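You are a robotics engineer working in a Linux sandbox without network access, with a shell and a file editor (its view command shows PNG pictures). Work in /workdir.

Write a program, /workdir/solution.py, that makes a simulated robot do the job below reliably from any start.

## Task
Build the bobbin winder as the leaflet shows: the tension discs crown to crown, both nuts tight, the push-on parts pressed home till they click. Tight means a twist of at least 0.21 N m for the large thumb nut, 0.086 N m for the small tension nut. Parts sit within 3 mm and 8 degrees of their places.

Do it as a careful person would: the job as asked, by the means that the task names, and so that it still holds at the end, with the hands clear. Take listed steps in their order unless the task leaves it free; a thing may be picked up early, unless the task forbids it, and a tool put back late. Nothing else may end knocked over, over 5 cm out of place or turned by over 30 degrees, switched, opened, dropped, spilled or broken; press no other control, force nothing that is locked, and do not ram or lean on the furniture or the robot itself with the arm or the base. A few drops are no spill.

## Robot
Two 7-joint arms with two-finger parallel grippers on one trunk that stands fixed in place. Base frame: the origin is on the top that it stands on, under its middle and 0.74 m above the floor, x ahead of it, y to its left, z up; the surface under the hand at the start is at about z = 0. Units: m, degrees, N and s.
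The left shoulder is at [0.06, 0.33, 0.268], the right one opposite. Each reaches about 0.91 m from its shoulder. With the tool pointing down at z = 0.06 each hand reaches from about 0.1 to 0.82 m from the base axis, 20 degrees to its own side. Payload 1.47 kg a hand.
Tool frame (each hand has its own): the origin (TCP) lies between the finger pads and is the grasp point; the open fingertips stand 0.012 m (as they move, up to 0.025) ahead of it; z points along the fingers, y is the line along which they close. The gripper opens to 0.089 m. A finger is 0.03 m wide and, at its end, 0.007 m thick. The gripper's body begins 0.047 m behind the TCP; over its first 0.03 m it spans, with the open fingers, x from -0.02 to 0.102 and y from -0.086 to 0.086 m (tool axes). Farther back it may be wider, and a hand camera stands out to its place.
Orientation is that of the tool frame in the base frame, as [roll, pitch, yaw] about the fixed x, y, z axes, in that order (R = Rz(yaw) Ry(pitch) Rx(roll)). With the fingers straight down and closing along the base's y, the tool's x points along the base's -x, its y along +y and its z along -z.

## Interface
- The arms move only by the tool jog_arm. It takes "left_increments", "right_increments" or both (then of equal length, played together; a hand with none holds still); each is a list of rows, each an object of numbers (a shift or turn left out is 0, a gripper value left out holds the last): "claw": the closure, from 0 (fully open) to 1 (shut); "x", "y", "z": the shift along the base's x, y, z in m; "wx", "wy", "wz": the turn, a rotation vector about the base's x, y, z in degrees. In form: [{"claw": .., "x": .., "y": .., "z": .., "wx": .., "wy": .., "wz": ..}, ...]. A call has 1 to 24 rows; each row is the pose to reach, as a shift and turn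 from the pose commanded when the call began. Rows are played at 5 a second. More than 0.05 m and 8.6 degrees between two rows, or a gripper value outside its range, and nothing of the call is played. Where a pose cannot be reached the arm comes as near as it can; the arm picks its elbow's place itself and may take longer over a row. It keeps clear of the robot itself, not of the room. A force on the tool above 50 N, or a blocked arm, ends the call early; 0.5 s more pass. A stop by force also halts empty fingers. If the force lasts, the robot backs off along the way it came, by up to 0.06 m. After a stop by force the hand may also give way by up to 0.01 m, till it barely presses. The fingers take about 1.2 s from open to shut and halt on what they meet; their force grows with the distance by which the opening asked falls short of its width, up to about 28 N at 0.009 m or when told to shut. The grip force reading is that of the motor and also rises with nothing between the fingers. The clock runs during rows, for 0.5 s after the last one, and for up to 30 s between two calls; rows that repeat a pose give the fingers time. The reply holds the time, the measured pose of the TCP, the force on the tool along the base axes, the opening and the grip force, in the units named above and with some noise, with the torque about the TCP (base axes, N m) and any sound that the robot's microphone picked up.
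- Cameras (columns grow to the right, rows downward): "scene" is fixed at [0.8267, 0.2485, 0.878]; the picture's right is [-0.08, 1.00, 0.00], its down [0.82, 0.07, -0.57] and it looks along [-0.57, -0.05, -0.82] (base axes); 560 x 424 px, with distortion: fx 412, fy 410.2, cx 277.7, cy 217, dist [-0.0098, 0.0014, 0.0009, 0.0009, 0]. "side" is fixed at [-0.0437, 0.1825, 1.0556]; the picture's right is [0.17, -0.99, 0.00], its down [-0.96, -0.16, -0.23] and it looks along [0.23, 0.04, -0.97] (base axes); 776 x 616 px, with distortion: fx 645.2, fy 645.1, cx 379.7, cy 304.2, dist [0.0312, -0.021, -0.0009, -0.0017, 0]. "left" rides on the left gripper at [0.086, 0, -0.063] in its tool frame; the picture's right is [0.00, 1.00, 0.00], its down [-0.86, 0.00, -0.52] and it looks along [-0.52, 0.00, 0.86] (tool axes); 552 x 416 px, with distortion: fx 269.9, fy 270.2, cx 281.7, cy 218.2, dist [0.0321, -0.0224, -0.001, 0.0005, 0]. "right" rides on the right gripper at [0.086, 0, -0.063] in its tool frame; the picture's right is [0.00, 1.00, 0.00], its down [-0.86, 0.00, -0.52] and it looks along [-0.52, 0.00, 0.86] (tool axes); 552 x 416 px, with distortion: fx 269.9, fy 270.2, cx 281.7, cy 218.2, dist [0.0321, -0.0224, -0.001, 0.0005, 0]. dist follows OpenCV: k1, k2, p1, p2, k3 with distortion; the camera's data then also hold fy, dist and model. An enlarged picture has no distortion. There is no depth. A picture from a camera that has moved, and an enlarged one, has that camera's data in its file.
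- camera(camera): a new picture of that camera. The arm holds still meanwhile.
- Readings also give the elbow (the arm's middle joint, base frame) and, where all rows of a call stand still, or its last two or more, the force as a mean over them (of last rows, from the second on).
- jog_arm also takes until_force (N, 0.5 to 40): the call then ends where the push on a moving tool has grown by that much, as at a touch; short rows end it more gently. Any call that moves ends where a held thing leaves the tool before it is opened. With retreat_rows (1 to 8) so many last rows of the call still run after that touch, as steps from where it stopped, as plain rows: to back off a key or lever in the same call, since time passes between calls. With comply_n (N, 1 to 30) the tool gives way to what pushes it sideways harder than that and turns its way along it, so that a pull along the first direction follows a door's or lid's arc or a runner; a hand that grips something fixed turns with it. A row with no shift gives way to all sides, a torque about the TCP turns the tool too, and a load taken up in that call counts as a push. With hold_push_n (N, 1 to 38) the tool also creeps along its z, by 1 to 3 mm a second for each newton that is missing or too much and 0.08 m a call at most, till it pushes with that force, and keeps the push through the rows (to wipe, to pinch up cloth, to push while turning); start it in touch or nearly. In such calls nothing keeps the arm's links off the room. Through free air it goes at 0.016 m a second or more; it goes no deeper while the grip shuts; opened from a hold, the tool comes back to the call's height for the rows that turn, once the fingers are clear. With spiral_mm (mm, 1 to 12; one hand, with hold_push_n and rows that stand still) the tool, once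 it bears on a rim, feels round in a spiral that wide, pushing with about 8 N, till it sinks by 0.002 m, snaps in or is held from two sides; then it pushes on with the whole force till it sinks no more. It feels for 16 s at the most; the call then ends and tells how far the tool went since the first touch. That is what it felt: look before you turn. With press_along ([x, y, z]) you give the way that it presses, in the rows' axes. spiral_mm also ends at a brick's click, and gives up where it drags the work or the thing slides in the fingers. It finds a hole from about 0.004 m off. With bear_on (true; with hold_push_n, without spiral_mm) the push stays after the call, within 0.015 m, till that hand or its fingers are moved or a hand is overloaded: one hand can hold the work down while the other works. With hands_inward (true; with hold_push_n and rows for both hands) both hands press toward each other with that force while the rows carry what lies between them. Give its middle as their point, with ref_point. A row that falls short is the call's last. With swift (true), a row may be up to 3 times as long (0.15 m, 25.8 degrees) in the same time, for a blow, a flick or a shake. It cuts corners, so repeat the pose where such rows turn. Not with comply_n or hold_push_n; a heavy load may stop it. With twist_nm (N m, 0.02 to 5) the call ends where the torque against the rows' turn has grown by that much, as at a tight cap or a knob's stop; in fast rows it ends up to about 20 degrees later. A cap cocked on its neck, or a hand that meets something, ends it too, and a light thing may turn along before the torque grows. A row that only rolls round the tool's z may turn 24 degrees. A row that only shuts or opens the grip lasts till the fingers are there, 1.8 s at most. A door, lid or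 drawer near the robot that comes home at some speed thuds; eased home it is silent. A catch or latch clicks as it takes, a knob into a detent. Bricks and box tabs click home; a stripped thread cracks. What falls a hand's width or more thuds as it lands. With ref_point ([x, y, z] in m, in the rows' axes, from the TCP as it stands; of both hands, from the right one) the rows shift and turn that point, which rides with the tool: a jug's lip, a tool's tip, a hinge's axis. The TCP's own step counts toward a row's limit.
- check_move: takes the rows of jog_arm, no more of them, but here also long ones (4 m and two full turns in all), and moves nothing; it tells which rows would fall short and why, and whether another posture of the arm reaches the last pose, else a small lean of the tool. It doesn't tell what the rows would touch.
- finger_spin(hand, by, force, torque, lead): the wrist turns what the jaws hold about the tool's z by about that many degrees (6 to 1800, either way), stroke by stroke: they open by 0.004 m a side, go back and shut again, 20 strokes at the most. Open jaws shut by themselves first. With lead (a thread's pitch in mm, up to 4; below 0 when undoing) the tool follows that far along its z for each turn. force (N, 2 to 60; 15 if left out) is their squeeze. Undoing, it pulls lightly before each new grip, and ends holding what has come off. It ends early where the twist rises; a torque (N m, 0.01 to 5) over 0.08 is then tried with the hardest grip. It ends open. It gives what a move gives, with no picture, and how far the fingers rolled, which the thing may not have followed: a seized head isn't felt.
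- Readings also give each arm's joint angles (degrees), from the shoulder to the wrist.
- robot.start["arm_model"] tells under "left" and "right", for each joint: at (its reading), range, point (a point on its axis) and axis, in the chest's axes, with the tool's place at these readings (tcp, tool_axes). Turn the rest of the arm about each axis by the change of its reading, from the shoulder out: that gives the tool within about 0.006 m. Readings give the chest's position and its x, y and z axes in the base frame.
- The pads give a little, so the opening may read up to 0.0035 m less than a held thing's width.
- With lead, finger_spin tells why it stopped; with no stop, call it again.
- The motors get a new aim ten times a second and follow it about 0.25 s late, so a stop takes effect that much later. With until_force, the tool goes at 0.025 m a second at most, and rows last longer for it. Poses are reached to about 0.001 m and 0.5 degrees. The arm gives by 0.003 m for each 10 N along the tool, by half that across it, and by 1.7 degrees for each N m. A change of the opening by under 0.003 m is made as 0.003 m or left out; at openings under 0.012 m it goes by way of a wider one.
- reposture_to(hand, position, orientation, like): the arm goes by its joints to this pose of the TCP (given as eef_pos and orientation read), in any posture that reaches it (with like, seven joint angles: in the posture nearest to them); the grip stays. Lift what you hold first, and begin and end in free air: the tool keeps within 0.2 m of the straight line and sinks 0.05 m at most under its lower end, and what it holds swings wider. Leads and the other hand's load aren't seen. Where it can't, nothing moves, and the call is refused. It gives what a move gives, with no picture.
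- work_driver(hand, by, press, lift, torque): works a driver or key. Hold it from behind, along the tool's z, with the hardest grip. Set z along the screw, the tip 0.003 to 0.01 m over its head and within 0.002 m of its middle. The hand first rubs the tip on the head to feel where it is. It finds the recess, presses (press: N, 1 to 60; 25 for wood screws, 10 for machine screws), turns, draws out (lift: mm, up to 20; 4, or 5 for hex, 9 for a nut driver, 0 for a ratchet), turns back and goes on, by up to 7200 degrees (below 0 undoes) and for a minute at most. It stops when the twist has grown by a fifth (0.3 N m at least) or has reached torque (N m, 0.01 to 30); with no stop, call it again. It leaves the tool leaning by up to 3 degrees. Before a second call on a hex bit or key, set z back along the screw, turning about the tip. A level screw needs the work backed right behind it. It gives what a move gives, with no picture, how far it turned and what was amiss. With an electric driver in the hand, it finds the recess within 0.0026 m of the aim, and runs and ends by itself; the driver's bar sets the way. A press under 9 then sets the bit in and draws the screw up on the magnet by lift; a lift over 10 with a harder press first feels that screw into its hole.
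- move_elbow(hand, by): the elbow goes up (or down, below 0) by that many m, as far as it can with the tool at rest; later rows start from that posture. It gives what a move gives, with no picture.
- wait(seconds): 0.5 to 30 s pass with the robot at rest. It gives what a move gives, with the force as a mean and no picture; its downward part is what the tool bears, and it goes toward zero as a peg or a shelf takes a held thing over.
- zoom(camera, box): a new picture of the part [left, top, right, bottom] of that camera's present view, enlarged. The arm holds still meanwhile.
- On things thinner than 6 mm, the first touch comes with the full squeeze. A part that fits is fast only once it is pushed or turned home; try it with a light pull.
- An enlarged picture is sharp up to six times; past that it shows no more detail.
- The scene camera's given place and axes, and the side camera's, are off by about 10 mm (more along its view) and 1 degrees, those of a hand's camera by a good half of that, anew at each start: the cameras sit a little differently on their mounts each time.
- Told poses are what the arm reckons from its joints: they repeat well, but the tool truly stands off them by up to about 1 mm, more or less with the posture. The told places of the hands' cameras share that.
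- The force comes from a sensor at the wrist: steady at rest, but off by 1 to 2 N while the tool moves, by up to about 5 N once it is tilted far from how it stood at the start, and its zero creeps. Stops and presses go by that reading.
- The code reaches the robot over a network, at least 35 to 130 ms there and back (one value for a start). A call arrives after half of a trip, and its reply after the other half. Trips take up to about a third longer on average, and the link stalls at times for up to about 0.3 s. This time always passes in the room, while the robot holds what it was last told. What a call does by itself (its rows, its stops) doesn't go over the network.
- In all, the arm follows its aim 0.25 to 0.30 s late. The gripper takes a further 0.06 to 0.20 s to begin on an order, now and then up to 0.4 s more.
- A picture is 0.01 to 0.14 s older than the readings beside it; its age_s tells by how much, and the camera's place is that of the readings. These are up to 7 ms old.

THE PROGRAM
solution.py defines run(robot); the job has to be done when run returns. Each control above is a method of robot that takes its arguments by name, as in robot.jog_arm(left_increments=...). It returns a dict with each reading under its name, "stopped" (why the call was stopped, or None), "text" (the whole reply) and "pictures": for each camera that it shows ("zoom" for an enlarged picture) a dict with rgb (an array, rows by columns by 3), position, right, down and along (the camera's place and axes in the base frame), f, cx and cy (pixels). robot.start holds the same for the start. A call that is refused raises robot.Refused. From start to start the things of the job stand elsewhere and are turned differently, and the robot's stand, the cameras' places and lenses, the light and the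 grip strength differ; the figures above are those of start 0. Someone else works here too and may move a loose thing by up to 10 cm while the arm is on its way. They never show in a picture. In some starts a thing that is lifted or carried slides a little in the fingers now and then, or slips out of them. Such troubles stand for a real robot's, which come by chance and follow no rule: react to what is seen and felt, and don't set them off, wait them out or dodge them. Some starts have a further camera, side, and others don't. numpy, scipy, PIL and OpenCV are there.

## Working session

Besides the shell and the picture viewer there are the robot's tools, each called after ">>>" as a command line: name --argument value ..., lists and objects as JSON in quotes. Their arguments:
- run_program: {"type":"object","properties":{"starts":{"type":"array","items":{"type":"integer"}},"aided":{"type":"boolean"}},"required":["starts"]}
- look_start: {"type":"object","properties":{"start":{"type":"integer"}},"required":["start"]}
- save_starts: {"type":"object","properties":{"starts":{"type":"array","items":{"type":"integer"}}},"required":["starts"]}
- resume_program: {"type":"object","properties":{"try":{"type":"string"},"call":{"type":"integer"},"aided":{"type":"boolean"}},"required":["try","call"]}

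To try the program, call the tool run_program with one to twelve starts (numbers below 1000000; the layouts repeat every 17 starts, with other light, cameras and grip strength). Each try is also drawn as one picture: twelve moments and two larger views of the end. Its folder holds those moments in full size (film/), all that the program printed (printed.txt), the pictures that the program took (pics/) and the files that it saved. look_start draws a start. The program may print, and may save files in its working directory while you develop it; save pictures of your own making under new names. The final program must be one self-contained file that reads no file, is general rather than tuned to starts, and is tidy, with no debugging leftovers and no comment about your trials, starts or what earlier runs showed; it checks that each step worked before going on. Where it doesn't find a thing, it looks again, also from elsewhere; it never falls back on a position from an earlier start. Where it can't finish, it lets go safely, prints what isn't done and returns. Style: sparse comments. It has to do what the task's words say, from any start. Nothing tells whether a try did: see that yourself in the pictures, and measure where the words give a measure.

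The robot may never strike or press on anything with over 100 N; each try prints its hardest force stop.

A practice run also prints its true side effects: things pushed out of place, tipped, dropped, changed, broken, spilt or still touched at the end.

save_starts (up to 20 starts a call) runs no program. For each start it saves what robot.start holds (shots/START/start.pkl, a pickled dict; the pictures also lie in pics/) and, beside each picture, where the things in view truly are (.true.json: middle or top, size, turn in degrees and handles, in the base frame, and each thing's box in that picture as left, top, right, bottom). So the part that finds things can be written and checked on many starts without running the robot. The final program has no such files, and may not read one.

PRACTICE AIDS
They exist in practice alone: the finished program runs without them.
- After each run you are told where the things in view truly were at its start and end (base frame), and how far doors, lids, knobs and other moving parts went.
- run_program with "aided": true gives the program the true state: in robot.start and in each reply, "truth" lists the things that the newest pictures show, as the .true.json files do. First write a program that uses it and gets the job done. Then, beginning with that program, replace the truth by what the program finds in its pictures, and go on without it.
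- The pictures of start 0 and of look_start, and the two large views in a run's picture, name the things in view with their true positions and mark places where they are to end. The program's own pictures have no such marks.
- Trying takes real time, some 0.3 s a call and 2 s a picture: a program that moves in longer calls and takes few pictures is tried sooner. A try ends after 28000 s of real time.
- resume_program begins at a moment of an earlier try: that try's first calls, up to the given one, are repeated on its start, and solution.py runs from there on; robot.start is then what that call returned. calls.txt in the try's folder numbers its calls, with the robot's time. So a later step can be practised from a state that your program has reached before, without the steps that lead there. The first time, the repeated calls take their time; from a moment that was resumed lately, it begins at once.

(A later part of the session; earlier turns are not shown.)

```bash
cd /workdir; cat src/30_kit* src/40_find*
```

```text
# ---------------------------------------------------------------- the kit

TOP = 12  # height of the plate and of the peg board
PLATE, BOARD = Slab(268.6, 122.6, TOP), Slab(159.6, 159.6, TOP)
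PEG_PITCH, PEG_SHOULDER = 55, 20
LEAFLET_WIDTH, LEAFLET_HEIGHT, LEAFLET_SLOPE = 420, 310, 60
SITES = {'axle': (-70, 0), 'pin': (-0.6, 0), 'post': (52, -32), 'guide hole': (52, 35), 'spool hole': (105, 12)}
CRANK_RADIUS, CRANK_FOOT = 42, 9.2


def ring(bore, radius, height, inner, outer):
    return Solid([(bore, inner), (bore + inner, 0), (radius - outer, 0), (radius, outer), (radius, height - outer),
                  (radius - outer, height), (bore + inner, height), (bore, height - inner)])


def stud(collar, shoulder, radius, height, chamfer):
    return Solid([(0, 0), (collar, 0), (collar, shoulder - 0.5), (collar - 0.5, shoulder), (radius, shoulder),
                  (radius, height - chamfer), (radius - chamfer, height), (0, height)])


def upside_down(solid):
    return Solid((solid.outline * [1, -1] + [0, solid.height])[::-1])


HOLE = Solid([(0, 0), (3.45, 0), (3.45, 0.02), (0, 0.02)])
SCREW = Solid([(0, 0), (4.5, 0), (4.5, 1), (3.7, 2), (0, 2)])
CRANK_PIN = Solid([(0, 0), (3, 0), (3, 15.4), (2, 16.4), (0, 16.4)])
FIXTURES = {'axle': stud(12, 6, 4, 44, 1.5), 'pin': stud(8, 4, 3, 17.5, 1), 'post': stud(7.5, 12, 3, 46, 1.3),
            'guide hole': HOLE, 'spool hole': HOLE}
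SCREWS = [(u, v, 0) for u in (-124.2, 124.2) for v in (-51.1, 51.1)]
DISC = Solid([(3.33, 0), (13, 0), (13, 1.5), (10, 2.63), (7, 3.45), (3.33, 4)])

BUSH = ring(4.25, 8, 24.3, 1, 1)
SPINDLE = Solid([(0, 0), (12.1, 0), (12.5, 0.4), (12.5, 1.4), (12, 1.9), (9, 1.9), (9, 20.9), (8, 21.9), (2.9, 21.9),
                 (2.9, 34.9), (1.9, 35.9), (0, 35.9)])
BOBBIN = Solid([(3.1, 0), (10.2, 0), (10.2, 1.2), (4.8, 1.2), (4.8, 10.3), (10.2, 10.3), (10.2, 11.5), (3.5, 11.5),
                (3.1, 11.1)])
WHEEL = Solid([(8.26, 1), (9.26, 0), (53.5, 0), (55, 1.5), (55, 7.7), (53.5, 9.2), (50.8, 9.2), (50.75, 9.15),
               (49.6, 9.15), (49.55, 9.2), (16, 9.2), (16, 21.6), (15.4, 22.2), (8.76, 22.2), (8.26, 21.7)])
THUMB_NUT = Solid([(4.3, 0), (9, 0), (9, 3), (14, 3), (14, 14.5), (13.5, 15), (4.9, 15), (4.3, 14.4)])
KNOB = Solid([(0, 0), (8.2, 0), (9, 0.8), (9, 17.5), (10.5, 23), (10.5, 30), (9.7, 32.4), (7.5, 34), (0, 34)])
GUIDE_POST = Solid([(0, 0), (2, 0), (3, 1), (3, 8), (7, 8), (7, 24), (4.2, 27), (4.2, 29), (7, 32), (7, 39.5),
                    (6.2, 41), (4.5, 42), (0, 42)])
SPOOL_PIN = Solid([(0, 0), (2, 0), (3, 1), (3, 8), (9, 8), (9, 15.2), (8.2, 16), (3.25, 16), (3.25, 85), (2.25, 86),
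                   (0, 86)])
SPOOL = Solid([(3.7, 0), (13.5, 0), (13.5, 4.1), (10.5, 4.1), (12.5, 8), (12.5, 47.5), (10.5, 51.4), (13.5, 51.4),
               (13.5, 55.5), (3.7, 55.5)])
STOPPER = Solid([(3.2, 0), (14, 0), (14, 2.3), (13.5, 2.8), (8, 2.8), (8, 12.3), (7.3, 13), (4, 13), (3.2, 12.2)])

# The jaws take a part by a width at a height, their tips that much deeper.
Hold = namedtuple('Hold', 'width height depth')

# The parts in the leaflet's order. Each slides a way along its host, till its foot is seat above the host's foot.
Part = namedtuple('Part', 'solid tint holds host way seat')
PARTS = {
    'bush': Part(BUSH, 'brass', [Hold(16, 17, 8)], 'axle', 38, 6),
    'spindle': Part(SPINDLE, 'steel', [Hold(18, 17, 10)], 'pin', 13.5, 4),
    'tyre': Part(ring(9.17, 14, 8, 1, 1.6), 'black', [Hold(28, 4, 3)], 'spindle', 19.9, 2),
    'bobbin': Part(BOBBIN, 'steel', [Hold(20.4, 6, 6)], 'spindle', 13.9, 22),
    'wheel': Part(WHEEL, 'red', [Hold(32, 17, 5.5)], 'bush', 23.9, 0.4),
    'washer': Part(ring(4.34, 12.5, 2.4, 0.6, 0.5), 'steel', [Hold(25, 1.2, 4)], 'axle', 13.7, 30.3),
    'large nut': Part(THUMB_NUT, 'brass', [Hold(28, 9, 5)], 'axle', 11.3, 32.7),
    'knob': Part(KNOB, 'wood', [Hold(21, 26, 8)], 'crank pin', 16.4, 0),
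    'lower disc': Part(DISC, 'steel', [Hold(26, 0.8, 4)], 'post', 34, 12),
    'upper disc': Part(upside_down(DISC), 'steel', [Hold(26, 3.2, 4)], 'post', 30, 16),
    'spring': Part(ring(4.8, 6.3, 14.2, 0.5, 0.5), 'black', [Hold(12.6, 9, 6)], 'post', 26, 20),
    'small nut': Part(ring(3.3, 10.4, 12, 0.6, 0.5), 'black', [Hold(20.8, 7, 4.5)], 'post', 12, 34),
    'guide post': Part(GUIDE_POST, 'white', [Hold(14, 35, 16)], 'guide hole', 8, -8),
    'spool pin': Part(SPOOL_PIN, 'steel', [Hold(6.5, 44, 16)], 'spool hole', 8, -8),
    'felt': Part(ring(3.9, 16, 4, 0.7, 0.5), 'red', [Hold(32, 2, 4)], 'spool pin', 70, 16),
    'spool': Part(SPOOL, 'green', [Hold(27, 52, 12)], 'spool pin', 66, 20),
    'stopper': Part(STOPPER, 'blue', [Hold(16, 9, 4.5), Hold(28, 1.4, 4)], 'spool pin', 10.5, 75.5)}
REVERSIBLE = ('bush', 'tyre', 'bobbin', 'washer', 'spring', 'small nut', 'felt', 'spool')
PUSH_ON = ('tyre', 'knob', 'guide post', 'spool pin', 'stopper')
NUTS = {'large nut': (1.25, 0.21), 'small nut': (1.0, 0.086)}  # pitch and least twist in N m

# Ranges of log(red / green), log(blue / green) and log(green).
TINTS = {'brass': ((0, 0.9), (-4, -0.6), (0, 9)), 'wood': ((0.2, 0.6), (-0.85, -0.35), (3.6, 9)),
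         'red': ((0.55, 4), (-0.6, 0.3), (0, 9)), 'green': ((-4, -0.2), (-0.5, 0.2), (0, 9)),
         'blue': ((-4, 0), (0.25, 4), (0, 9)), 'black': ((-0.3, 0.35), (-0.35, 0.25), (0, 3.9)),
         'steel': ((-0.2, 0.4), (-0.35, 0.2), (3.5, 9)), 'white': ((-0.2, 0.3), (-0.3, 0.2), (3.8, 9))}


def tint_share(colours, tint):
    light = np.log(colours.reshape(-1, 3) + 10)
    hues, (low, high) = np.c_[light[:, ::2] - light[:, 1:2], light[:, 1]], np.transpose(TINTS[tint])
    return ((hues > low) & (hues < high)).all(1).sum() / max(len(hues), 1)


def on_plate(plate, site, height=0):
    return plate @ frame((*SITES[site], height))


def plate_bodies(plate):
    return ([(PLATE, plate)] + [(solid, on_plate(plate, site)) for site, solid in FIXTURES.items()]
            + [(SCREW, plate @ frame(at)) for at in SCREWS])


def blocks_of(solid, pose):
    """Upright cylinders that fill a body."""
    levels = np.unique(solid.outline[:, 1])
    radii = [np.flatnonzero(solid.mask[int((a + b) / 2 / solid.GRAIN) + 4]).max(initial=0) * solid.GRAIN + 0.3
             for a, b in zip(levels, levels[1:])]
    runs = []
    for low, high, radius in zip(levels, levels[1:], radii):
        if runs and abs(radius - runs[-1][2]) < 2.5:
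            runs[-1] = (runs[-1][0], high, max(radius, runs[-1][2]))
        else:
            runs.append((low, high, radius))
    return [cylinder(pose @ frame(low * Z), radius, high - low) for low, high, radius in runs]


def crank_of(wheel):
    return wheel @ frame((CRANK_RADIUS, 0, CRANK_FOOT))


def bodies_of(name, pose):
    return [(PARTS[name].solid, pose)] + [(CRANK_PIN, crank_of(pose))] * (name == 'wheel')


def skin_of(solid):
    """Small spheres over the outside of a body."""
    return np.array([(r * np.cos(angle), r * np.sin(angle), z, 1) for r, z in solid.outline
                     for angle in np.linspace(0, 2 * np.pi, int(np.clip(r, 8, 24)), False)])


# ---------------------------------------------------------------- finding things

YAWS = np.arange(0, 360, 15)


class Bench(Rig):
    """Finds the plate, the leaflet, the peg board and the loose parts."""

    def __init__(self, robot):
        super().__init__(robot)
        self.plate = self.room = self.board = self.leaflet = None

    def ready_hands(self):
        return sorted((hand for hand in self.hands if hand.plate is not None), key=lambda hand: hand is not self.busy)

    def look(self, hands, point, distance, span, yaws=YAWS, yaw_costs=0, skip=()):
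        """Brings a hand's camera to see a point from this distance; returns the hand and its picture."""
        poses, costs = [], []
        for tilt in (0, -18, 18):
            for yaw, cost in zip(yaws, np.broadcast_to(yaw_costs, len(yaws))):
                pose = downward(yaw, tilt)
                poses.append(moved(pose, point - apply(pose, CAMERA_AT + distance * unit(np.array([-0.47, 0, 1])))))
                costs.append(cost + abs(tilt) / 18)
        sight = self.in_sight([apply(pose, CAMERA_AT) for pose in poses], point, ('unseen', *skip))
        costs = costs + 6 * np.exp(-np.maximum(sight, 0) / (0.12 * span))
        options = [option._replace(cost=option.cost + (hand is not hands[0]))
                   for hand in hands for option in self.options(hand, poses, FULL_OPENING, costs=costs)]
        option = self.reach(sorted(options, key=lambda option: option.cost))
        if option is None:
            return None, None
        if option.hand.width < FULL_OPENING - 5:
            self.set_jaws(option.hand, FULL_OPENING)
        return option.hand, self.zoom(option.hand, point, span)

    def set_plate(self, plate):
        self.plate = plate
        self.room = plate if place_of(plate) @ plate[:3, 1] > 0 else plate @ frame(turn=180 * Z)
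        self.room = moved(self.room, -place_of(self.room) * Z)
        self.things['plate'] = [box(plate, -PLATE.half - TOP * Z, PLATE.half)]
        for site in ('axle', 'pin', 'post'):
            self.things[site] = blocks_of(FIXTURES[site], on_plate(plate, site))

    def set_leaflet(self, foot, half_width):
        """The leaflet leans back from its foot line, and the bench may end right behind it."""
        self.leaflet = (foot, half_width)
        slope = foot @ frame(turn=LEAFLET_SLOPE * X)
        depth = LEAFLET_HEIGHT * np.cos(np.radians(LEAFLET_SLOPE))
        self.things['leaflet'] = [box(slope, (-half_width, -4, -60), (half_width, LEAFLET_HEIGHT, 6)),
                                  box(foot, (-half_width, 0.6 * depth, 0), (half_width, 1.3 * depth, 160))]
        own = np.vstack([self.start_shape, [(*hand.foot, 150) for hand in self.hands]])
        local = apply(inverse(self.room), own[:, :3])
        back = max(apply(inverse(self.room), place_of(foot))[1] + depth, (local[:, 1] + own[:, 3]).max())
        left, right = min(-580, local[:, 0].min() - 150), max(580, local[:, 0].max() + 300)
        self.things['walls'] = [box(self.room, low, high) for low, high in (
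            ((-2000, back, 0), (2000, 2000, 2000)), ((-2000, -2000, 0), (left, 2000, 2000)),
            ((right, -2000, 0), (2000, 2000, 2000)))]

    def find_plate(self):
        self.start_shape = np.vstack([self.body(hand, hand.joints)[0] for hand in self.hands])
        for hand in self.hands:
            self.jog(hand, moved(hand.aim, max(0, 400 - hand.pose[2, 3]) * Z), FULL_OPENING)
        self.things['unseen'] = [box(frame(), (-900, -900, 0), (900, 900, 95))]
        for _ in range(2):
            pictures = [self.call('camera', camera=name)['pictures'][name] for name in self.robot.start['pictures']]
            guesses = [find_dark_slab(View(picture), PLATE, TOP) for picture in pictures]
            for _, guess in sorted(guesses, key=lambda guess: -guess[0] + 9 * (norm(place_of(guess[1])) > 750))[:3]:
                self.set_plate(guess)
                self.set_leaflet(self.room @ frame((40, 130, 0)), 320)
                nearer = sorted(self.hands, key=lambda hand: norm(hand.foot - place_of(guess)))
                hand, view = self.look(nearer[:1], place_of(guess), 380, 330)
                if view is not None and self.confirm_plate(view):
                    return hand
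        raise Trouble('the base plate was not found')

    def confirm_plate(self, view):
        rough = find_dark_slab(view, PLATE, TOP)[1]
        x = fit(lambda x: [(view, PLATE, shifted(rough, x))], np.zeros(6), [9, 9, 9, 1, 1, 3], [8, 6, 4, 3])
        ways = [shifted(rough, x) @ frame(turn=turn * Z) for turn in (0, 180)]
        scores = [np.mean([view.support(solid, on_plate(way, site), slack=1.2)[0] for site, solid in FIXTURES.items()])
                  for way in ways]
        if max(scores) < 0.25 or min(scores) > 0.8 * max(scores):
            return False
        way = ways[np.argmax(scores)]
        self.set_plate(frame((*place_of(way)[:2], TOP), heading(way[:3, 0]) * Z))
        self.set_leaflet(self.room @ frame((40, 140, 0)), 320)
        return True

    def calibrate(self, hand):
        """Learns how the camera truly sits on the hand, and where the plate stands by this arm's reckoning."""
        views, x, plate = [], np.zeros(10), self.plate

        def bodies(x, first=0):
            listed = plate_bodies(shifted(plate, np.r_[x[6:9], 0, 0, x[9]]))[first:]
            for view in views:
                view.set_mount(frame(x[:3], x[3:6]))
            return [(view, solid, pose) for view in views for solid, pose in listed]

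        sigma, seen = np.array([7, 7, 9, 0.8, 0.8, 0.8, 12, 12, 0.05, 3]), []
        for height, along in ((240, 0), (200, -40), (170, 40), (125, -65), (125, 65), (125, 0)):
            crowding = sum((3 * np.cos(np.radians(YAWS - yaw) / 2) ** 8 for yaw in seen), 0 * YAWS)
            poses = [moved(downward(yaw), apply(plate, (share * along, 0, height))) for share in (1, 0.5, 0) for yaw in YAWS]
            option = self.reach(self.options(hand, poses, FULL_OPENING, costs=np.add.outer([0, 2, 4], crowding).ravel()))
            if option is not None:
                seen.append(heading(option.pose[:, 0]))
                views.append(self.zoom(hand, place_of(option.pose) - (height - 10) * Z, height))
                if len(views) <= 3:
                    x = fit(bodies, x, sigma, [14, 9, 6, 4, 2.5])
        if len(views) < 3:
            return
        x = fit(lambda x: bodies(x, 1), x, sigma, [2.5, 1.5, 1, 0.7])
        plate, x[6:] = shifted(plate, np.r_[x[6:9], 0, 0, x[9]]), 0
        x[8] = self.feel_plate(hand, plate) - plate[2, 3]
        x[:3] += x[8] * CAMERA[:3, :3].T @ -Z
        x = fit(lambda x: bodies(x, 1), x, sigma, [1, 0.7, 0.5, 0.5])
        if np.median([view.support(solid, pose, slack=0.4)[0] for view, solid, pose in bodies(x, 1)
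                      if view.shows(place_of(pose))]) > 0.3:
            hand.mount, hand.plate = frame(x[:3], x[3:6]), shifted(plate, np.r_[x[6:9], 0, 0, x[9]])

    def feel_plate(self, hand, plate):
        """The height of the plate's top, by a light touch of the shut fingertips."""
        self.set_jaws(hand, 10)
        reach = tip_reach(hand.width)
        poses = [moved(downward(yaw), apply(plate, (u, v, reach + 5))) for yaw in YAWS
                 for u, v in ((5, 38), (-25, -38), (-25, 38))]
        option = self.reach(self.options(hand, poses, hand.width, rise=85, near=('plate',), held=('unseen',)))
        level = plate[2, 3]
        if option is not None:
            self.jog(hand, option.pose)
            if self.jog(hand, raised(option.pose, -9), step=1, until_force=3):
                level = np.clip(hand.pose[2, 3] - reach, level - 2, level + 2)
            self.jog(hand, option.hover, FULL_OPENING)
        return level

    def find_leaflet(self, hand):
        """Finds the line where the bench's colour gives way to the whiter paper."""
        toward = heading(-self.room[:3, 1])
        _, view = self.look([hand], apply(self.room, (40, 170, 0)), 450, 600, toward + np.array([0, -15, 15]))
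        if view is None:
            return
        us, vs, count = np.arange(-400, 480, 2), np.arange(90, 360, 2), LEAFLET_WIDTH // 2
        found = []
        for yaw in np.arange(-14, 14.1, 1):
            base = self.room @ frame(turn=yaw * Z)
            image, shown = view.from_above(base, us, vs)
            white = np.where(shown, np.log((image[..., 2] + 8) / (image[..., 1] + 8)), np.nan)
            rise = np.nan_to_num(np.clip(white[6:] - white[:-6], -0.12, 0.12)).astype(np.float32)
            found.append((cv2.GaussianBlur(cv2.blur(rise, (count, 1)), (1, 7), 1.5), base))
        score, base = max(found, key=lambda entry: entry[0].max())
        row = score.max(1).argmax()
        likely = us[score[row] > 0.96 * score.max()]
        if score.max() > 0.03:
            self.set_leaflet(base @ frame(((likely[0] + likely[-1]) / 2, vs[row + 3], 0)),
                             (LEAFLET_WIDTH + likely[-1] - likely[0]) / 2 + 5)

    def find_board(self, view):
        back = inverse(self.plate)
        contrast, rough = find_dark_slab(view, BOARD, TOP, lambda at: (abs(apply(back, at)) < PLATE.half + 8)[..., :2].all(-1))
        if contrast < 0.35:
            return
        starts = [shifted(rough, np.r_[rough[:3, :2] @ (u, v), 0, 0, 0]) for u in (-7, 0, 7) for v in (-7, 0, 7)]
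        poses = [shifted(start, fit(lambda x: [(view, BOARD, shifted(start, x))], np.zeros(6), [6, 6, 0.1, 0.1, 0.1, 3],
                                    [4, 3, 2, 1.5])) for start in starts]
        board = max(poses + [self.board] * (self.board is not None), key=lambda pose: view.support(BOARD, pose, slack=1)[0])
        self.board = board
        self.things['board'] = [box(self.board, -BOARD.half - TOP * Z, BOARD.half)]
        self.things['pegs'] = [cylinder(self.board @ frame((u * PEG_PITCH, v * PEG_PITCH, 0)), 6.5, 11)
                               for u in (-1, 0, 1) for v in (-1, 0, 1)]

    def in_view(self, view, points):
        """Whether the picture shows these places on the bench, and some room round them."""
        framed = view.shows(points[:, None] + 16 * np.array([X, -X, Y, -Y])).all(1) & (norm(points - view.eye) < 560)
        return framed & (self.in_sight(view.eye, points, ('unseen', 'pegs', *PARTS, *SITES)) > 2)

    def on_bench(self, points):
        solid = [block for name in ('leaflet', 'walls', 'mast', 'feet') for block in self.things[name]]
        return distances(solid, np.c_[points, np.full(len(points), 4)]) > 0
```

```bash
cd /workdir; cat src/45_parts*
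```

```text
Guess = namedtuple('Guess', 'score share pose')
LYING = ('knob', 'guide post', 'spring')
SURE = 30


def best(guesses):
    return max(guesses.values(), key=lambda guess: guess.score)


def where(guesses):
    name = max(guesses, key=lambda name: guesses[name].score)
    return middle_of(name, guesses[name].pose)


def middle_of(name, pose):
    return apply(pose, PARTS[name].solid.middle)


def size_of(name):
    return max(2 * PARTS[name].solid.radius, PARTS[name].solid.height)


def swung(name, pose, x):
    """A part's pose, moved by x[:3] and turned about its middle by x[3:]."""
    middle = PARTS[name].solid.middle
    return shifted(pose @ frame(middle), x) @ frame(-middle)


def crowned(view, pose):
    """From -1, for a disc's flat face with its even shade, to 1 for the highlights of a crown."""
    angles = np.radians(np.arange(0, 360, 10))
    rings = np.multiply.outer([6, 8.5, 11], np.c_[np.cos(angles), np.sin(angles), 0 * angles]) + 3 * Z
    light = np.log(view.sample(view.project(apply(pose, rings))) + 10)
    unrest = np.median(norm(light - np.roll(light, 3, 1))) * np.median(norm(light[0] - light[2]))
    return np.clip(np.log(unrest / 0.085 + 1e-6), -1, 1)


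def find_on_crank(view, wheel, solid, lifts=(0,)):
    """How clearly a body shows at the crank's place on the wheel, and the wheel's pose that puts the crank there."""
    def turned(x):
        return wheel @ frame(turn=x[0] * Z) @ frame(x[1] * X)

    def body(x):
        return solid, crank_of(turned(x)) @ frame(x[2] * Z)

    others = [(WHEEL, wheel)]
    rough = sorted(((angle, 0, lift) for angle in np.arange(-180, 180, 1.5) for lift in lifts),
                   key=lambda x: -np.prod(view.support(*body(x), others, 0.9)))
    fine = [fit(lambda x: [(view, *body(x))], x, [2, 0.7, 0.3 * len(lifts)], [1.5, 1, 0.6], others) for x in rough[:6]]
    x = max(fine, key=lambda x: view.support(*body(x), others, 0.35)[0])
    #L log('   crank', solid is KNOB, x, view.support(*body(x), others, 0.35))
    share, length = view.support(*body(x), others, 0.35)
    return (share - 0.35) * length, turned(x)


class Store(Bench):
    """Keeps track of the loose parts."""

    def __init__(self, robot):
        super().__init__(robot)
        self.sightings, self.loose, self.built = [], {}, {}

    def pose_of(self, name):
        return self.plate @ self.built[name] if name in self.built else self.loose.get(name, (None,))[-1]

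    def sure_of(self, name):
        return name in self.loose and self.loose[name].score > SURE

    def known(self):
        return [name for name in PARTS if name in self.built or self.sure_of(name)]

    def unbuilt(self):
        return [name for name in PARTS if name not in self.built and all(hand.held != name for hand in self.hands)]

    def support_under(self, point):
        """What a thing at this place rests on, and how high that is."""
        if 'wheel' in self.known() and 17 < norm((point - place_of(self.pose_of('wheel')))[:2]) < WHEEL.radius:
            return 'wheel', self.pose_of('wheel')[2, 3] + CRANK_FOOT
        for name, slab, pose in (('plate', PLATE, self.plate), ('board', BOARD, self.board)):
            if pose is not None and (abs(apply(inverse(pose), point)) < slab.half)[:2].all():
                return name, TOP
        return 'bench', 0

    def spots(self, view):
        """Places on the bench at which the picture shows something."""
        spots = []
        for pixel in round_spots(view, 7 * view.scale_at(view.on_level(view.size / 2, 0))):
            levels = [self.support_under(view.on_level(pixel, z + 8))[1] for z in (27, 11, 0)]
            spots.append(view.on_level(pixel, 8 + next(level for level, z in zip(levels, (25, 8, 0)) if level >= z)))
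        spots = np.reshape(spots, (-1, 3))
        return spots[self.in_view(view, spots) & self.on_bench(spots)]

    def stances(self, name, spot, any_stance):
        """Poses in which a part may rest near this spot, and how far it may be off them."""
        solid, (support, level) = PARTS[name].solid, self.support_under(spot)
        on_board, poses = support == 'board', []
        for pose in solid.stances:
            if pose[2, 2] > 0.99 or (pose[2, 2] < -0.99 and any_stance and 'disc' not in name and name not in REVERSIBLE):
                poses.append(pose)
            elif abs(pose[2, 2]) < 0.99 and (any_stance or name in LYING):
                poses += [frame(turn=yaw * Z) @ pose for yaw in range(0, 360, 12 if solid.height > 30 else 20)]
        if on_board and name == 'spool pin':
            poses.append(frame(-12 * Z))
        if (on_board or any_stance) and solid.height < solid.radius < 20:
            poses += [frame(3 * Z, yaw * Z) @ frame(turn=22 * Y) for yaw in range(0, 360, 60)]
        loose = on_board or any_stance
        return [raised(pose, level + 4 * on_board) for pose in poses], [3, 3, 0.4 + 2.6 * loose] + [1 + 5 * loose] * 2 + [10]

    def appraise(self, view, name, pose, sigma):
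        """Fits a part to the picture and tells how well it explains what is seen."""
        solid = PARTS[name].solid
        pose = view.slide(solid, pose, 4)[1]
        x = fit(lambda x: [(view, solid, swung(name, pose, x))], np.zeros(6), sigma, [2, 1.2, 0.7, 0.4])
        pose = swung(name, pose, x)
        share, length = view.support(solid, pose)
        if length < 40:
            return Guess(0, 0, pose)
        tint = min(1, tint_share(view.colours_in(solid, pose), PARTS[name].tint) / 0.25)
        score = (length * (share - 0.3) - ((x / sigma)[2:5] ** 2).sum()) * (0.2 + 0.8 * tint)
        if name in ('lower disc', 'upper disc', 'washer'):
            score *= min(1, 1 + 0.5 * crowned(view, pose) * (1 if name == 'lower disc' else -1))
        return Guess(score, share * tint, pose)

    def recognise(self, view, spot, names, any_stance=False):
        """What the thing at this spot may be, as a guess for each name."""
        pixel, tries = view.project(spot), []
        patch = cv2.getRectSubPix(view.smooth, (int(36 * view.scale_at(spot)),) * 2, tuple(pixel))[::3, ::3]
        for name in names:
            solid = PARTS[name].solid
            if tint_share(patch, PARTS[name].tint) > 0.01:
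                poses, sigma = self.stances(name, spot, any_stance)
                middles = [middle_of(name, pose) for pose in poses]
                slid = [view.slide(solid, moved(pose, view.on_level(pixel, middle[2]) - middle), min(26, 6 + size_of(name) / 2))
                        for pose, middle in zip(poses, middles)]
                tries += [(score, name, pose, sigma) for score, pose in sorted(slid, key=lambda s: -s[0])[:2 + any_stance]]
        tries.sort(key=lambda entry: -entry[0])
        guesses = {}
        for score, name, pose, sigma in tries[:8 + 4 * any_stance]:
            if score > max(8, 0.4 * tries[0][0]):
                guess = self.appraise(view, name, pose, sigma)
                if guess.share > 0.4 and guess.score > guesses.get(name, (12,))[0]:
                    guesses[name] = guess._replace(pose=self.put_down(view, name, guess.pose)[0])
        #L log('   seen', spot.round(), [(n, round(g.score), round(g.share, 2), round(tilt_of(g.pose)), middle_of(n, g.pose).round(1).tolist()) for n, g in sorted(guesses.items(), key=lambda e: -e[1].score)[:3]])
        return guesses

    def put_down(self, view, name, pose):
        """A part's pose, put down on its support if the picture allows that, and whether it does."""
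        middle = middle_of(name, pose)
        stance = min(PARTS[name].solid.stances, key=lambda stance: abs(tilt_of(stance) - tilt_of(pose)))
        stance = frame(turn=heading(axis_of(pose)) * Z) @ (np.eye(4) if pose[2, 2] > 0.9 else stance)
        (support, level), rest = self.support_under(middle), middle_of(name, stance)
        levels, slack, on_peg = [level], max(1, norm(view.eye - middle) / 130), False
        if support == 'board':
            pegged = view.on_level(view.project(middle), PEG_SHOULDER + rest[2]) * [1, 1, 0] + 16 * Z
            on_peg = distances(self.things['pegs'], np.r_[pegged, 0]) < -3.5 and abs(pose[2, 2]) > 0.9
            levels = [level, TOP - 8] if name == 'spool pin' else [PEG_SHOULDER] if on_peg else [level, PEG_SHOULDER]
        z = rest[2] + min(levels, key=lambda level: abs(level + rest[2] - middle[2]))
        if angle_between(axis_of(stance), axis_of(pose)) < 7 * slack and abs(z - middle[2]) < (3 + 3 * on_peg) * slack:
            return moved(stance, view.on_level(view.project(middle), z) - rest), True
        return pose, False

    def forget(self, point, radius):
        self.sightings = [guesses for guesses in self.sightings if norm(where(guesses) - point) > radius]
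        self.sort_out()

    def note(self, guesses):
        """Adds a sighting, unless a better one of the same thing is at hand."""
        if guesses and all(best(old).score < best(guesses).score for old in self.sightings
                           if norm(where(old) - where(guesses)) < 14):
            self.forget(where(guesses), 14)
            self.sightings.append(guesses)
            self.sort_out()

    def sort_out(self):
        """Gives each name to one of the things seen, so that the scores add up to the most."""
        names = self.unbuilt()
        scores = np.array([[guesses.get(name, (0,))[0] for name in names] for guesses in self.sightings])
        scores = scores.reshape(len(self.sightings), len(names))
        self.loose = {names[k]: self.sightings[i][names[k]] for i, k in zip(*linear_sum_assignment(scores, True))
                      if scores[i, k] > 0}
        for name in PARTS:
            pose = self.pose_of(name)
            self.things[name] = [] if pose is None else [block for body in bodies_of(name, pose) for block in blocks_of(*body)]

    def taken(self, points):
        """How near these points come to something that is known."""
        blocks = [block for name in (*self.known(), 'axle', 'pin', 'post') for block in self.things[name]]
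        marks = apply(self.plate, [*SCREWS, (*SITES['guide hole'], 0), (*SITES['spool hole'], 0),
                                   *(PLATE.half * [[1, 1, 0], [1, -1, 0], [-1, 1, 0], [-1, -1, 0]])])
        return min(distances(blocks, np.c_[points, np.zeros(len(points))]).min(), norm(marks[:, None] - points).min() - 4)

    def scan(self, point, any_stance, wanted=None, yaw_costs=0):
        """Looks at the bench round a point and closer at all that is new there; returns the picture.

        A wanted part is also looked for right next to the things that are known."""
        hand, view = self.look(self.ready_hands(), point, 340, 300, yaw_costs=yaw_costs)
        if view is None:
            return None
        if self.board is None or view.shows(place_of(self.board), -60):
            self.find_board(view)
        for guesses in list(self.sightings):
            name = max(guesses, key=lambda name: guesses[name].score)
            if (self.in_view(view, where(guesses)[None])[0]
                    and view.support(PARTS[name].solid, guesses[name].pose, slack=2)[0] < 0.3):
                self.forget(where(guesses), 1)
        closer = None
        for spot in self.spots(view):
            pixel = view.project(spot)
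            new = self.taken(np.linspace(view.on_level(pixel, 0), view.on_level(pixel, 90), 40)) > 3
            if new or (wanted and not self.sure_of(wanted) and norm(spot - point) < 120):
                if closer is None or norm(closer.project(spot) - closer.size / 2) > 60 + 50 * (not new):
                    closer = self.zoom(hand, spot, 80)
                guesses = self.recognise(closer, spot, self.unbuilt() if new else [wanted], any_stance)
                if new or (guesses and self.taken(where(guesses)[None]) > 1):
                    self.note(guesses)
        return view

    def search(self, names, around, any_stance=False):
        """Looks over the bench, outward from a point, till these parts are found."""
        grid = np.mgrid[-480:481:20, -340:301:20, 8:9].reshape(3, -1).T
        unseen = apply(self.room, grid)
        unseen = unseen[self.on_bench(unseen)]
        for _ in range(16):
            if all(self.sure_of(name) for name in names) or not len(unseen):
                break
            worth = np.exp(-(norm(unseen - around) / 150) ** 1.5)
            apart = norm(unseen[:, None] - unseen)
            point = unseen[(np.exp(-(apart / 120) ** 2) @ worth).argmax()]
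            view = self.scan(point, any_stance)
            seen = norm(unseen - point) < (70 if view is None else 30)
            unseen = unseen[~(seen if view is None else seen | self.in_view(view, unseen))]

    def find(self, name):
        """Looks for a part where it was last seen, from several sides, and then all over the bench."""
        around, crowding = self.last_seen.get(name, place_of(self.board if self.board is not None else self.plate)), 0
        around = np.r_[around[:2], 8]
        for count in range(4):
            if count == 2:
                self.search([name], around, True)
            if self.sure_of(name):
                return
            view = self.scan(around, True, name if count else None, crowding)
            if view is not None:
                crowding = crowding + 5 * np.cos(np.radians(YAWS - heading(view.eye - around)) / 2) ** 4
        if name not in self.loose:
            raise Impasse(f'the {name} was not found')

    def survey(self):
        hand = self.find_plate()
        self.find_leaflet(hand)
        for each in (hand, self.other(hand)):
            self.calibrate(each)
        if not self.ready_hands():
            raise Impasse('neither hand camera could be lined up with the base plate')
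        self.set_plate(self.ready_hands()[0].plate)
        self.scan(apply(self.plate, (PLATE.half[0] + 100, 0, 0)), False)
        self.search(PARTS, place_of(self.plate))
        self.things['unseen'] = [box(frame(), (-900, -900, 0), (900, 900, 56))]

    def inspect(self, hand, name):
        """Measures a loose part from close by."""
        solid, spot = PARTS[name].solid, middle_of(name, self.loose[name].pose)
        view = self.zoom(hand, spot, 22 + 1.1 * size_of(name))
        guesses = self.recognise(view, spot, self.unbuilt(), name in self.last_seen or tilt_of(self.loose[name].pose) > 30)
        self.forget(spot, 14)
        self.note(guesses)
        if name not in guesses or self.loose.get(name) is not guesses[name] or guesses[name].score < 0.7 * SURE:
            self.last_seen[name] = spot
            raise Trouble(f'the {name} is not where it was')
        pose, resting = self.put_down(view, name, guesses[name].pose)
        if resting:
            x = fit(lambda x: [(view, solid, swung(name, pose, x))], np.zeros(6), [1, 1, 0.02, 0.02, 0.02, 4], [0.7, 0.4, 0.3])
            pose = swung(name, pose, x)
        if name == 'wheel':
            pose = frame(place_of(pose), turn_between(np.eye(4), find_on_crank(view, pose, CRANK_PIN)[1]))
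        guesses[name] = guesses[name]._replace(pose=pose)
        self.sort_out()
```

```bash
cd /workdir; cat src/50_pick*
```

```text
# ---------------------------------------------------------------- taking and putting down

CARRY_HEIGHT = 68
LEANS = tuple(sign * lean for lean in (0, 12, 20, 26, 35, 45, 55, 63, 70) for sign in (1, -1))

# A held part is to come down by rise to any of the poses, and may be let go above it by any of the lifts.
Goal = namedtuple('Goal', 'poses rise lifts leans')


def squared(pose):
    """The same axis and foot, with x in the upright plane through the axis."""
    return frame(place_of(pose), heading(axis_of(pose)) * Z) @ frame(turn=tilt_of(pose) * Y)


def reversed_pose(name, pose):
    return pose @ frame(PARTS[name].solid.height * Z, 180 * X)


def spun(pose):
    return np.array([pose @ frame(turn=spin * Z) for spin in YAWS])


def standing(solid, tilt):
    """A body tilted like this, with its middle over the origin and its lowest point on the level."""
    pose = frame(turn=tilt * Y) @ frame(-solid.middle)
    return raised(pose, -apply(pose, solid.outline @ [X, Z])[:, 2].min())


class Picker(Store):
    """Takes loose parts so that they can be brought to a goal, by way of the bench if need be."""

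    def grasps(self, name, pose, hold, leans):
        """Tool poses that take a part across its axis with the fingertips clear of its support, and their costs."""
        contact, skin = apply(pose, hold.height * Z), apply(pose, skin_of(PARTS[name].solid)[:, :3])
        headroom = contact[2] - self.support_under(middle_of(name, pose))[1] - 0.7
        tools, costs = [], []
        for yaw in YAWS:
            square = squared(pose) @ downward(yaw)
            plumb = 5 * round(np.degrees(np.arctan2(-square[2, 0], -square[2, 2])) / 5)
            for tilt in {0, *(plumb + lean for lean in leans)}:
                tool = square @ frame(turn=tilt * Y)
                lean, roll, down = -tool[2, :3]
                room = headroom - abs(roll) * (hold.width / 2 + 7)
                least = np.clip(FINGER_HALF_WIDTH - min(room, hold.depth + 12 * abs(lean)) / (2 * abs(lean) + 1e-6), 0, 10)
                asides = {np.sign(lean) * least, *((-9, 9) if leans or tilt else ())}
                for aside in asides if down > 0.3 > abs(roll) else ():
                    depth = min(hold.depth, (room - FINGER_HALF_WIDTH * abs(lean) + aside * lean) / down)
                    at = moved(tool, contact - apply(tool, (aside, 0, tip_reach(hold.width) - depth)))
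                    x, y, z = apply(inverse(at), skin).T
                    wider = (abs(y) > hold.width / 2 + 0.5) & (abs(x) < FINGER_HALF_WIDTH + 1) & (z < tip_reach(hold.width) + 0.5)
                    if depth > min(2.5, headroom - 0.3) and not wider.any():
                        tools.append(at)
                        costs.append(abs(tilt) / 25 + 2 * lean ** 2 + 12 * abs(roll) + 4 / max(depth, 1) + abs(aside) / 8)
        return np.reshape(tools, (-1, 4, 4)), np.array(costs)

    def grasp_room(self, name, pose, hold, tools):
        """The room round the fingers while they close on a part."""
        near = (name, self.support_under(middle_of(name, pose))[0])
        return np.minimum(*(self.hand_room(tools, hold.width + more, near=near, held=('unseen',)) for more in (0, 11)))

    def place_options(self, hand, name, grip, width, goal):
        """Ways to bring a part, gripped like this, to a goal; each is tagged with the part's pose and the lift."""
        tools, held = goal.poses @ inverse(grip), (name, 'unseen')
        lifts = np.full(len(tools), np.inf)
        for lift in goal.lifts:
            index = np.flatnonzero(lifts == np.inf)
            room = np.minimum(*(self.hand_room(raised(tools[index], lift), width + more, held=held) for more in (1.5, 7)))
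            lifts[index[room > 0.7]] = lift
        index = np.flatnonzero(lifts < np.inf)
        poses, tools, lifts = goal.poses[index], tools[index], lifts[index]
        return [option._replace(tag=(poses[option.tag], lifts[option.tag])) for option in self.options(
            hand, raised(tools, lifts), width + 7, goal.rise - lifts, 0.3 * lifts, held=held)]

    def plan(self, name, pose, goal):
        """Ways to take a part from which it can be brought to a goal; each is tagged with the part's pose and the hold."""
        part, plans, onward, cheapest = PARTS[name], [], {}, np.inf
        near = (name, self.support_under(middle_of(name, pose))[0])
        rise = max(CARRY_HEIGHT, part.solid.height * abs(pose[2, 2]) + 25 - part.holds[0].height + part.holds[0].depth)
        for leans in ((), goal.leans)[:1 + bool(goal.leans)]:
            picks = []
            for way_up in [pose, reversed_pose(name, pose)] if name in REVERSIBLE else [pose]:
                for hold in part.holds[:None if leans else 1]:
                    tools, costs = self.grasps(name, way_up, hold, leans)
                    costs = costs + 12 * np.exp(-self.grasp_room(name, pose, hold, tools).clip(-5) / 0.8)
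                    picks += [pick._replace(tag=(way_up, hold), cost=pick.cost + 0.5 * (hand is not self.busy))
                              for hand in self.ready_hands()
                              for pick in self.options(hand, tools, hold.width + 11, rise, costs, near, ('unseen',))
                              if pick.cost < 40]
            for pick in sorted(picks, key=lambda pick: pick.cost):
                if pick.cost > cheapest + 1:
                    break
                grip = inverse(pick.pose) @ pick.tag[0]
                key = (pick.hand.side, *np.round(np.r_[place_of(grip) / 2, 12 * grip[:3, 0 if name == 'wheel' else 2]]))
                if key not in onward:
                    onward[key] = self.place_options(pick.hand, name, grip, pick.tag[1].width, goal)[:1]
                for place in onward[key]:
                    plans.append(pick._replace(cost=pick.cost + place.cost))
                    cheapest = min(cheapest, plans[-1].cost)
            if cheapest < 13:
                break
        return sorted(plans, key=lambda plan: plan.cost)

    def pick(self, name, goal):
        """Takes a loose part; returns the hand, or None if no grasp leads to the goal."""
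        for count in range(4):
            option = self.reach(self.plan(name, self.loose[name].pose, goal))
            if option is None:
                return None
            hand, (planned, hold) = option.hand, option.tag
            self.set_jaws(hand, hold.width + 11)
            self.inspect(hand, name)
            pose = self.loose[name].pose
            pose = reversed_pose(name, pose) if name in REVERSIBLE and axis_of(pose) @ axis_of(planned) < 0 else pose
            before, after = (apply(each, hold.height * Z) for each in (planned, pose))
            turn = turn_between(planned, pose) if name == 'wheel' else np.degrees(np.cross(axis_of(planned), axis_of(pose)))
            #L log('PICK', name, hand.side, 'cost %.1f' % option.cost, 'lean %.0f' % (180 - tilt_of(option.pose)), 'off', after - before, turn, 'grip', place_of(inverse(option.pose) @ planned))
            target = frame(after, turn) @ frame(-before) @ option.pose
            change = max(norm(after - before) / 3, abs(after - before)[2], norm(turn) / 4)
            if (axis_of(pose) @ axis_of(planned) > 0 and change < 1 + count / 3
                    and self.grasp_room(name, pose, hold, target[None])[0] > 1 - count / 2):
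                self.grasp(hand, name, pose, hold, target)
                return hand
        raise Trouble(f'the {name} could not be measured')

    def grasp(self, hand, name, pose, hold, target):
        tips = apply(target, finger_spheres(hold.width)[-4:, :3])[:, 2].min() - 0.5
        top = apply(pose, skin_of(PARTS[name].solid)[:, :3])[:, 2].max()
        advance = (tip_reach(hold.width) - tip_reach(hand.width)) * -target[2, 2]
        close_to_support = tips < self.support_under(middle_of(name, pose))[1] + 1.5
        self.jog(hand, raised(target, max(top + 8 - tips, 10)))
        if (self.jog(hand, raised(target, 3), step=4, until_force=4)
                or self.jog(hand, raised(target, -(advance + 2) * close_to_support), step=1, until_force=3)):
            self.jog(hand, raised(hand.aim, advance + 0.4))
        elif close_to_support:
            self.jog(hand, target)
        if hand.pose[2, 3] < target[2, 3] + 2.5:
            self.jog(hand, hand.aim, 0, dwell=2)
        self.forget(middle_of(name, pose), 5)
        self.last_seen[name] = middle_of(name, pose)
        if not hold.width - 4 < hand.width < hold.width + 2:
            raise Trouble(f'the fingers missed the {name}')
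        grip = inverse(hand.pose) @ pose
        contact = apply(grip, hold.height * Z)
        square = np.degrees(np.cross(axis_of(grip), unit(axis_of(grip) * [1, 0, 1])))
        hand.held, hand.held_width = name, hand.width
        self.set_grip(hand, frame(contact * [1, 0, 1], square) @ frame(-contact) @ grip)
        self.sort_out()
        self.measure_grip(hand, resting=True)
        self.jog(hand, raised(hand.aim, 6), step=3)
        self.withdraw(hand)

    def set_grip(self, hand, grip):
        hand.grip, hand.load = grip, carried(grip[None], skin_of(PARTS[hand.held].solid))[0]

    def measure_grip(self, hand, resting=False):
        """Sees how the part sits between the fingers; tells whether it has slid.

        One picture hardly tells a shift along the fingers from one across them. But while the part still rests its
        height is known, and later it is far likelier to slide down than aside."""
        name = hand.held
        view = self.zoom(hand, middle_of(name, hand.pose @ hand.grip), 22 + size_of(name))
        down = unit(-view.tool[2, :3] * [1, 0, 1])
        axes = np.array([np.cross(Y, down), Y, down])

        def grip_at(x):
            return swung(name, hand.grip, np.r_[x[:3] @ axes, x[3:]])

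        def bodies(x):
            return [(view, *body) for body in bodies_of(name, view.tool @ grip_at(x))]

        def share(x, slack=0.25):
            found, length = view.support(*bodies(x)[0][1:], slack=slack)
            return found * min(1, length / (whole + 1e-6))

        def fitted(asides, drops, tilts, sigma):
            starts = np.array([(aside, 0, drop, 0, tilt, 0) for aside in asides for drop in drops for tilt in tilts], float)
            rough = max(starts, key=lambda x: share(x, 0.6) - 0.015 * norm(x * [1, 0, 1, 0, 0.3, 0]))
            return fit(bodies, rough, sigma, [2, 1.2, 0.7, 0.4, 0.3])

        whole = view.support(*bodies(np.zeros(6))[0][1:])[1]
        if resting:
            x = fitted([0], [0], [0], [1.5, 0.5, 0.15, 0.4, 0.5, 2])
        else:
            x = fitted([0], range(-4, 9), [0], [0.12, 0.3, 2, 0.3, 0.4, 2])
            free = fitted(np.arange(-7.5, 8, 1.5), (-4, -2, 0, 2, 4), range(-20, 21, 5), [2, 0.5, 2, 0.7, 4, 2])
            #L log('   likely', x, '%.2f' % share(x), 'free', free, '%.2f' % share(free))
            x = free if share(free) > share(x) + 0.3 else x
        self.set_grip(hand, grip_at(x))
        #L log('GRIP', name, 'rest' if resting else '', x, '%.2f' % share(0 * x)); truth_grip(hand)
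        return (abs(x[[0, 2, 4]]) > [1.5, 1.5, 3]).any()

    def let_go(self, hand, width):
        hand.empty()
        self.set_jaws(hand, width + 8)
        self.withdraw(hand)

    def free_spot(self):
        """A place on the bench with room round it, within easy reach of the hands."""
        grid = apply(self.room, np.mgrid[-400:401:20, -280:141:20, 0:1].reshape(3, -1).T)
        room = distances(self.blocks(('bench', 'unseen')), np.c_[raised(frame(), 6)[:3, 3] + grid, np.zeros(len(grid))])
        stretch = np.mean([((norm(grid - hand.foot) - 420) / 160) ** 2 for hand in self.ready_hands()], 0)
        return grid[(12 * np.exp(-room / 35) + stretch + norm(grid - place_of(self.plate)) / 300).argmin()]

    def rests(self, name):
        """Poses in which a part may be let go on a free spot, grouped by tilt, the more upright first."""
        solid, spot = PARTS[name].solid, self.free_spot()
        tilts = [tilt_of(stance) for stance in solid.stances]
        if tilts[0] < 1:
            tipping = np.degrees(np.arctan2(solid.outline[solid.outline[:, 1] < 0.1, 0].max(), solid.middle[2]))
            tilts += [share * tipping for share in (0.4, 0.8) if tipping > 40]
        return [[frame(spot, yaw * Z) @ standing(solid, tilt) for yaw in YAWS[::3][:None if tilt > 1 else 1]]
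                for tilt in sorted(tilts)]

    def bench_goal(self, poses):
        return Goal(np.concatenate([spun(pose) for pose in poses]), CARRY_HEIGHT, (0, 2, 4), LEANS)

    def set_down(self, hand, goals):
        """Puts the held part on the bench, at the first of the goals that the hand can get to."""
        name = hand.held
        for goal in goals:
            option = self.reach(self.place_options(hand, name, hand.grip, hand.held_width, goal))
            if option is not None:
                self.jog(hand, raised(option.pose, 8))
                self.jog(hand, raised(option.pose, -1.5 * (option.tag[1] == 0)), step=1.5, until_force=3)
                self.last_seen[name] = middle_of(name, hand.pose @ hand.grip)
                return self.let_go(hand, hand.width + 4)
        raise Impasse(f'the {name} can be neither put on nor put down')

    def rearrange(self, name, goal):
        """Moves a part to a free spot, more upright than it is or at least so that it can go to its goal."""
        tilt = tilt_of(self.loose[name].pose)
        tilt = min(tilt, 180 - tilt) if name in REVERSIBLE else tilt
        for poses in self.rests(name):
            if tilt_of(poses[0]) > tilt - 20:
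                poses = [pose for pose in poses if tilt_of(pose) < tilt + 35 and self.plan(name, pose, goal)]
            hand = self.pick(name, self.bench_goal(poses)) if poses else None
            if hand is not None:
                #L log('REARRANGE', name, tilt, '->', tilt_of(poses[0]), place_of(poses[0]))
                return self.set_down(hand, [self.bench_goal(each) for each in (poses, *self.rests(name))])
        raise Trouble(f'the {name} is out of reach')

    def fetch(self, name, goal):
        """Gets a part into a hand so that it can go to its goal, and returns the hand."""
        for count in range(5):
            if not self.sure_of(name):
                self.find(name)
            hand = self.pick(name, goal)
            if hand is not None:
                return hand
            if count == 0:
                hand, _ = self.look(self.ready_hands(), middle_of(name, self.loose[name].pose), 170, 200, skip=(name,))
                if hand is not None:
                    self.inspect(hand, name)
            else:
                self.rearrange(name, goal)
        raise Trouble(f'the {name} is out of reach')
```

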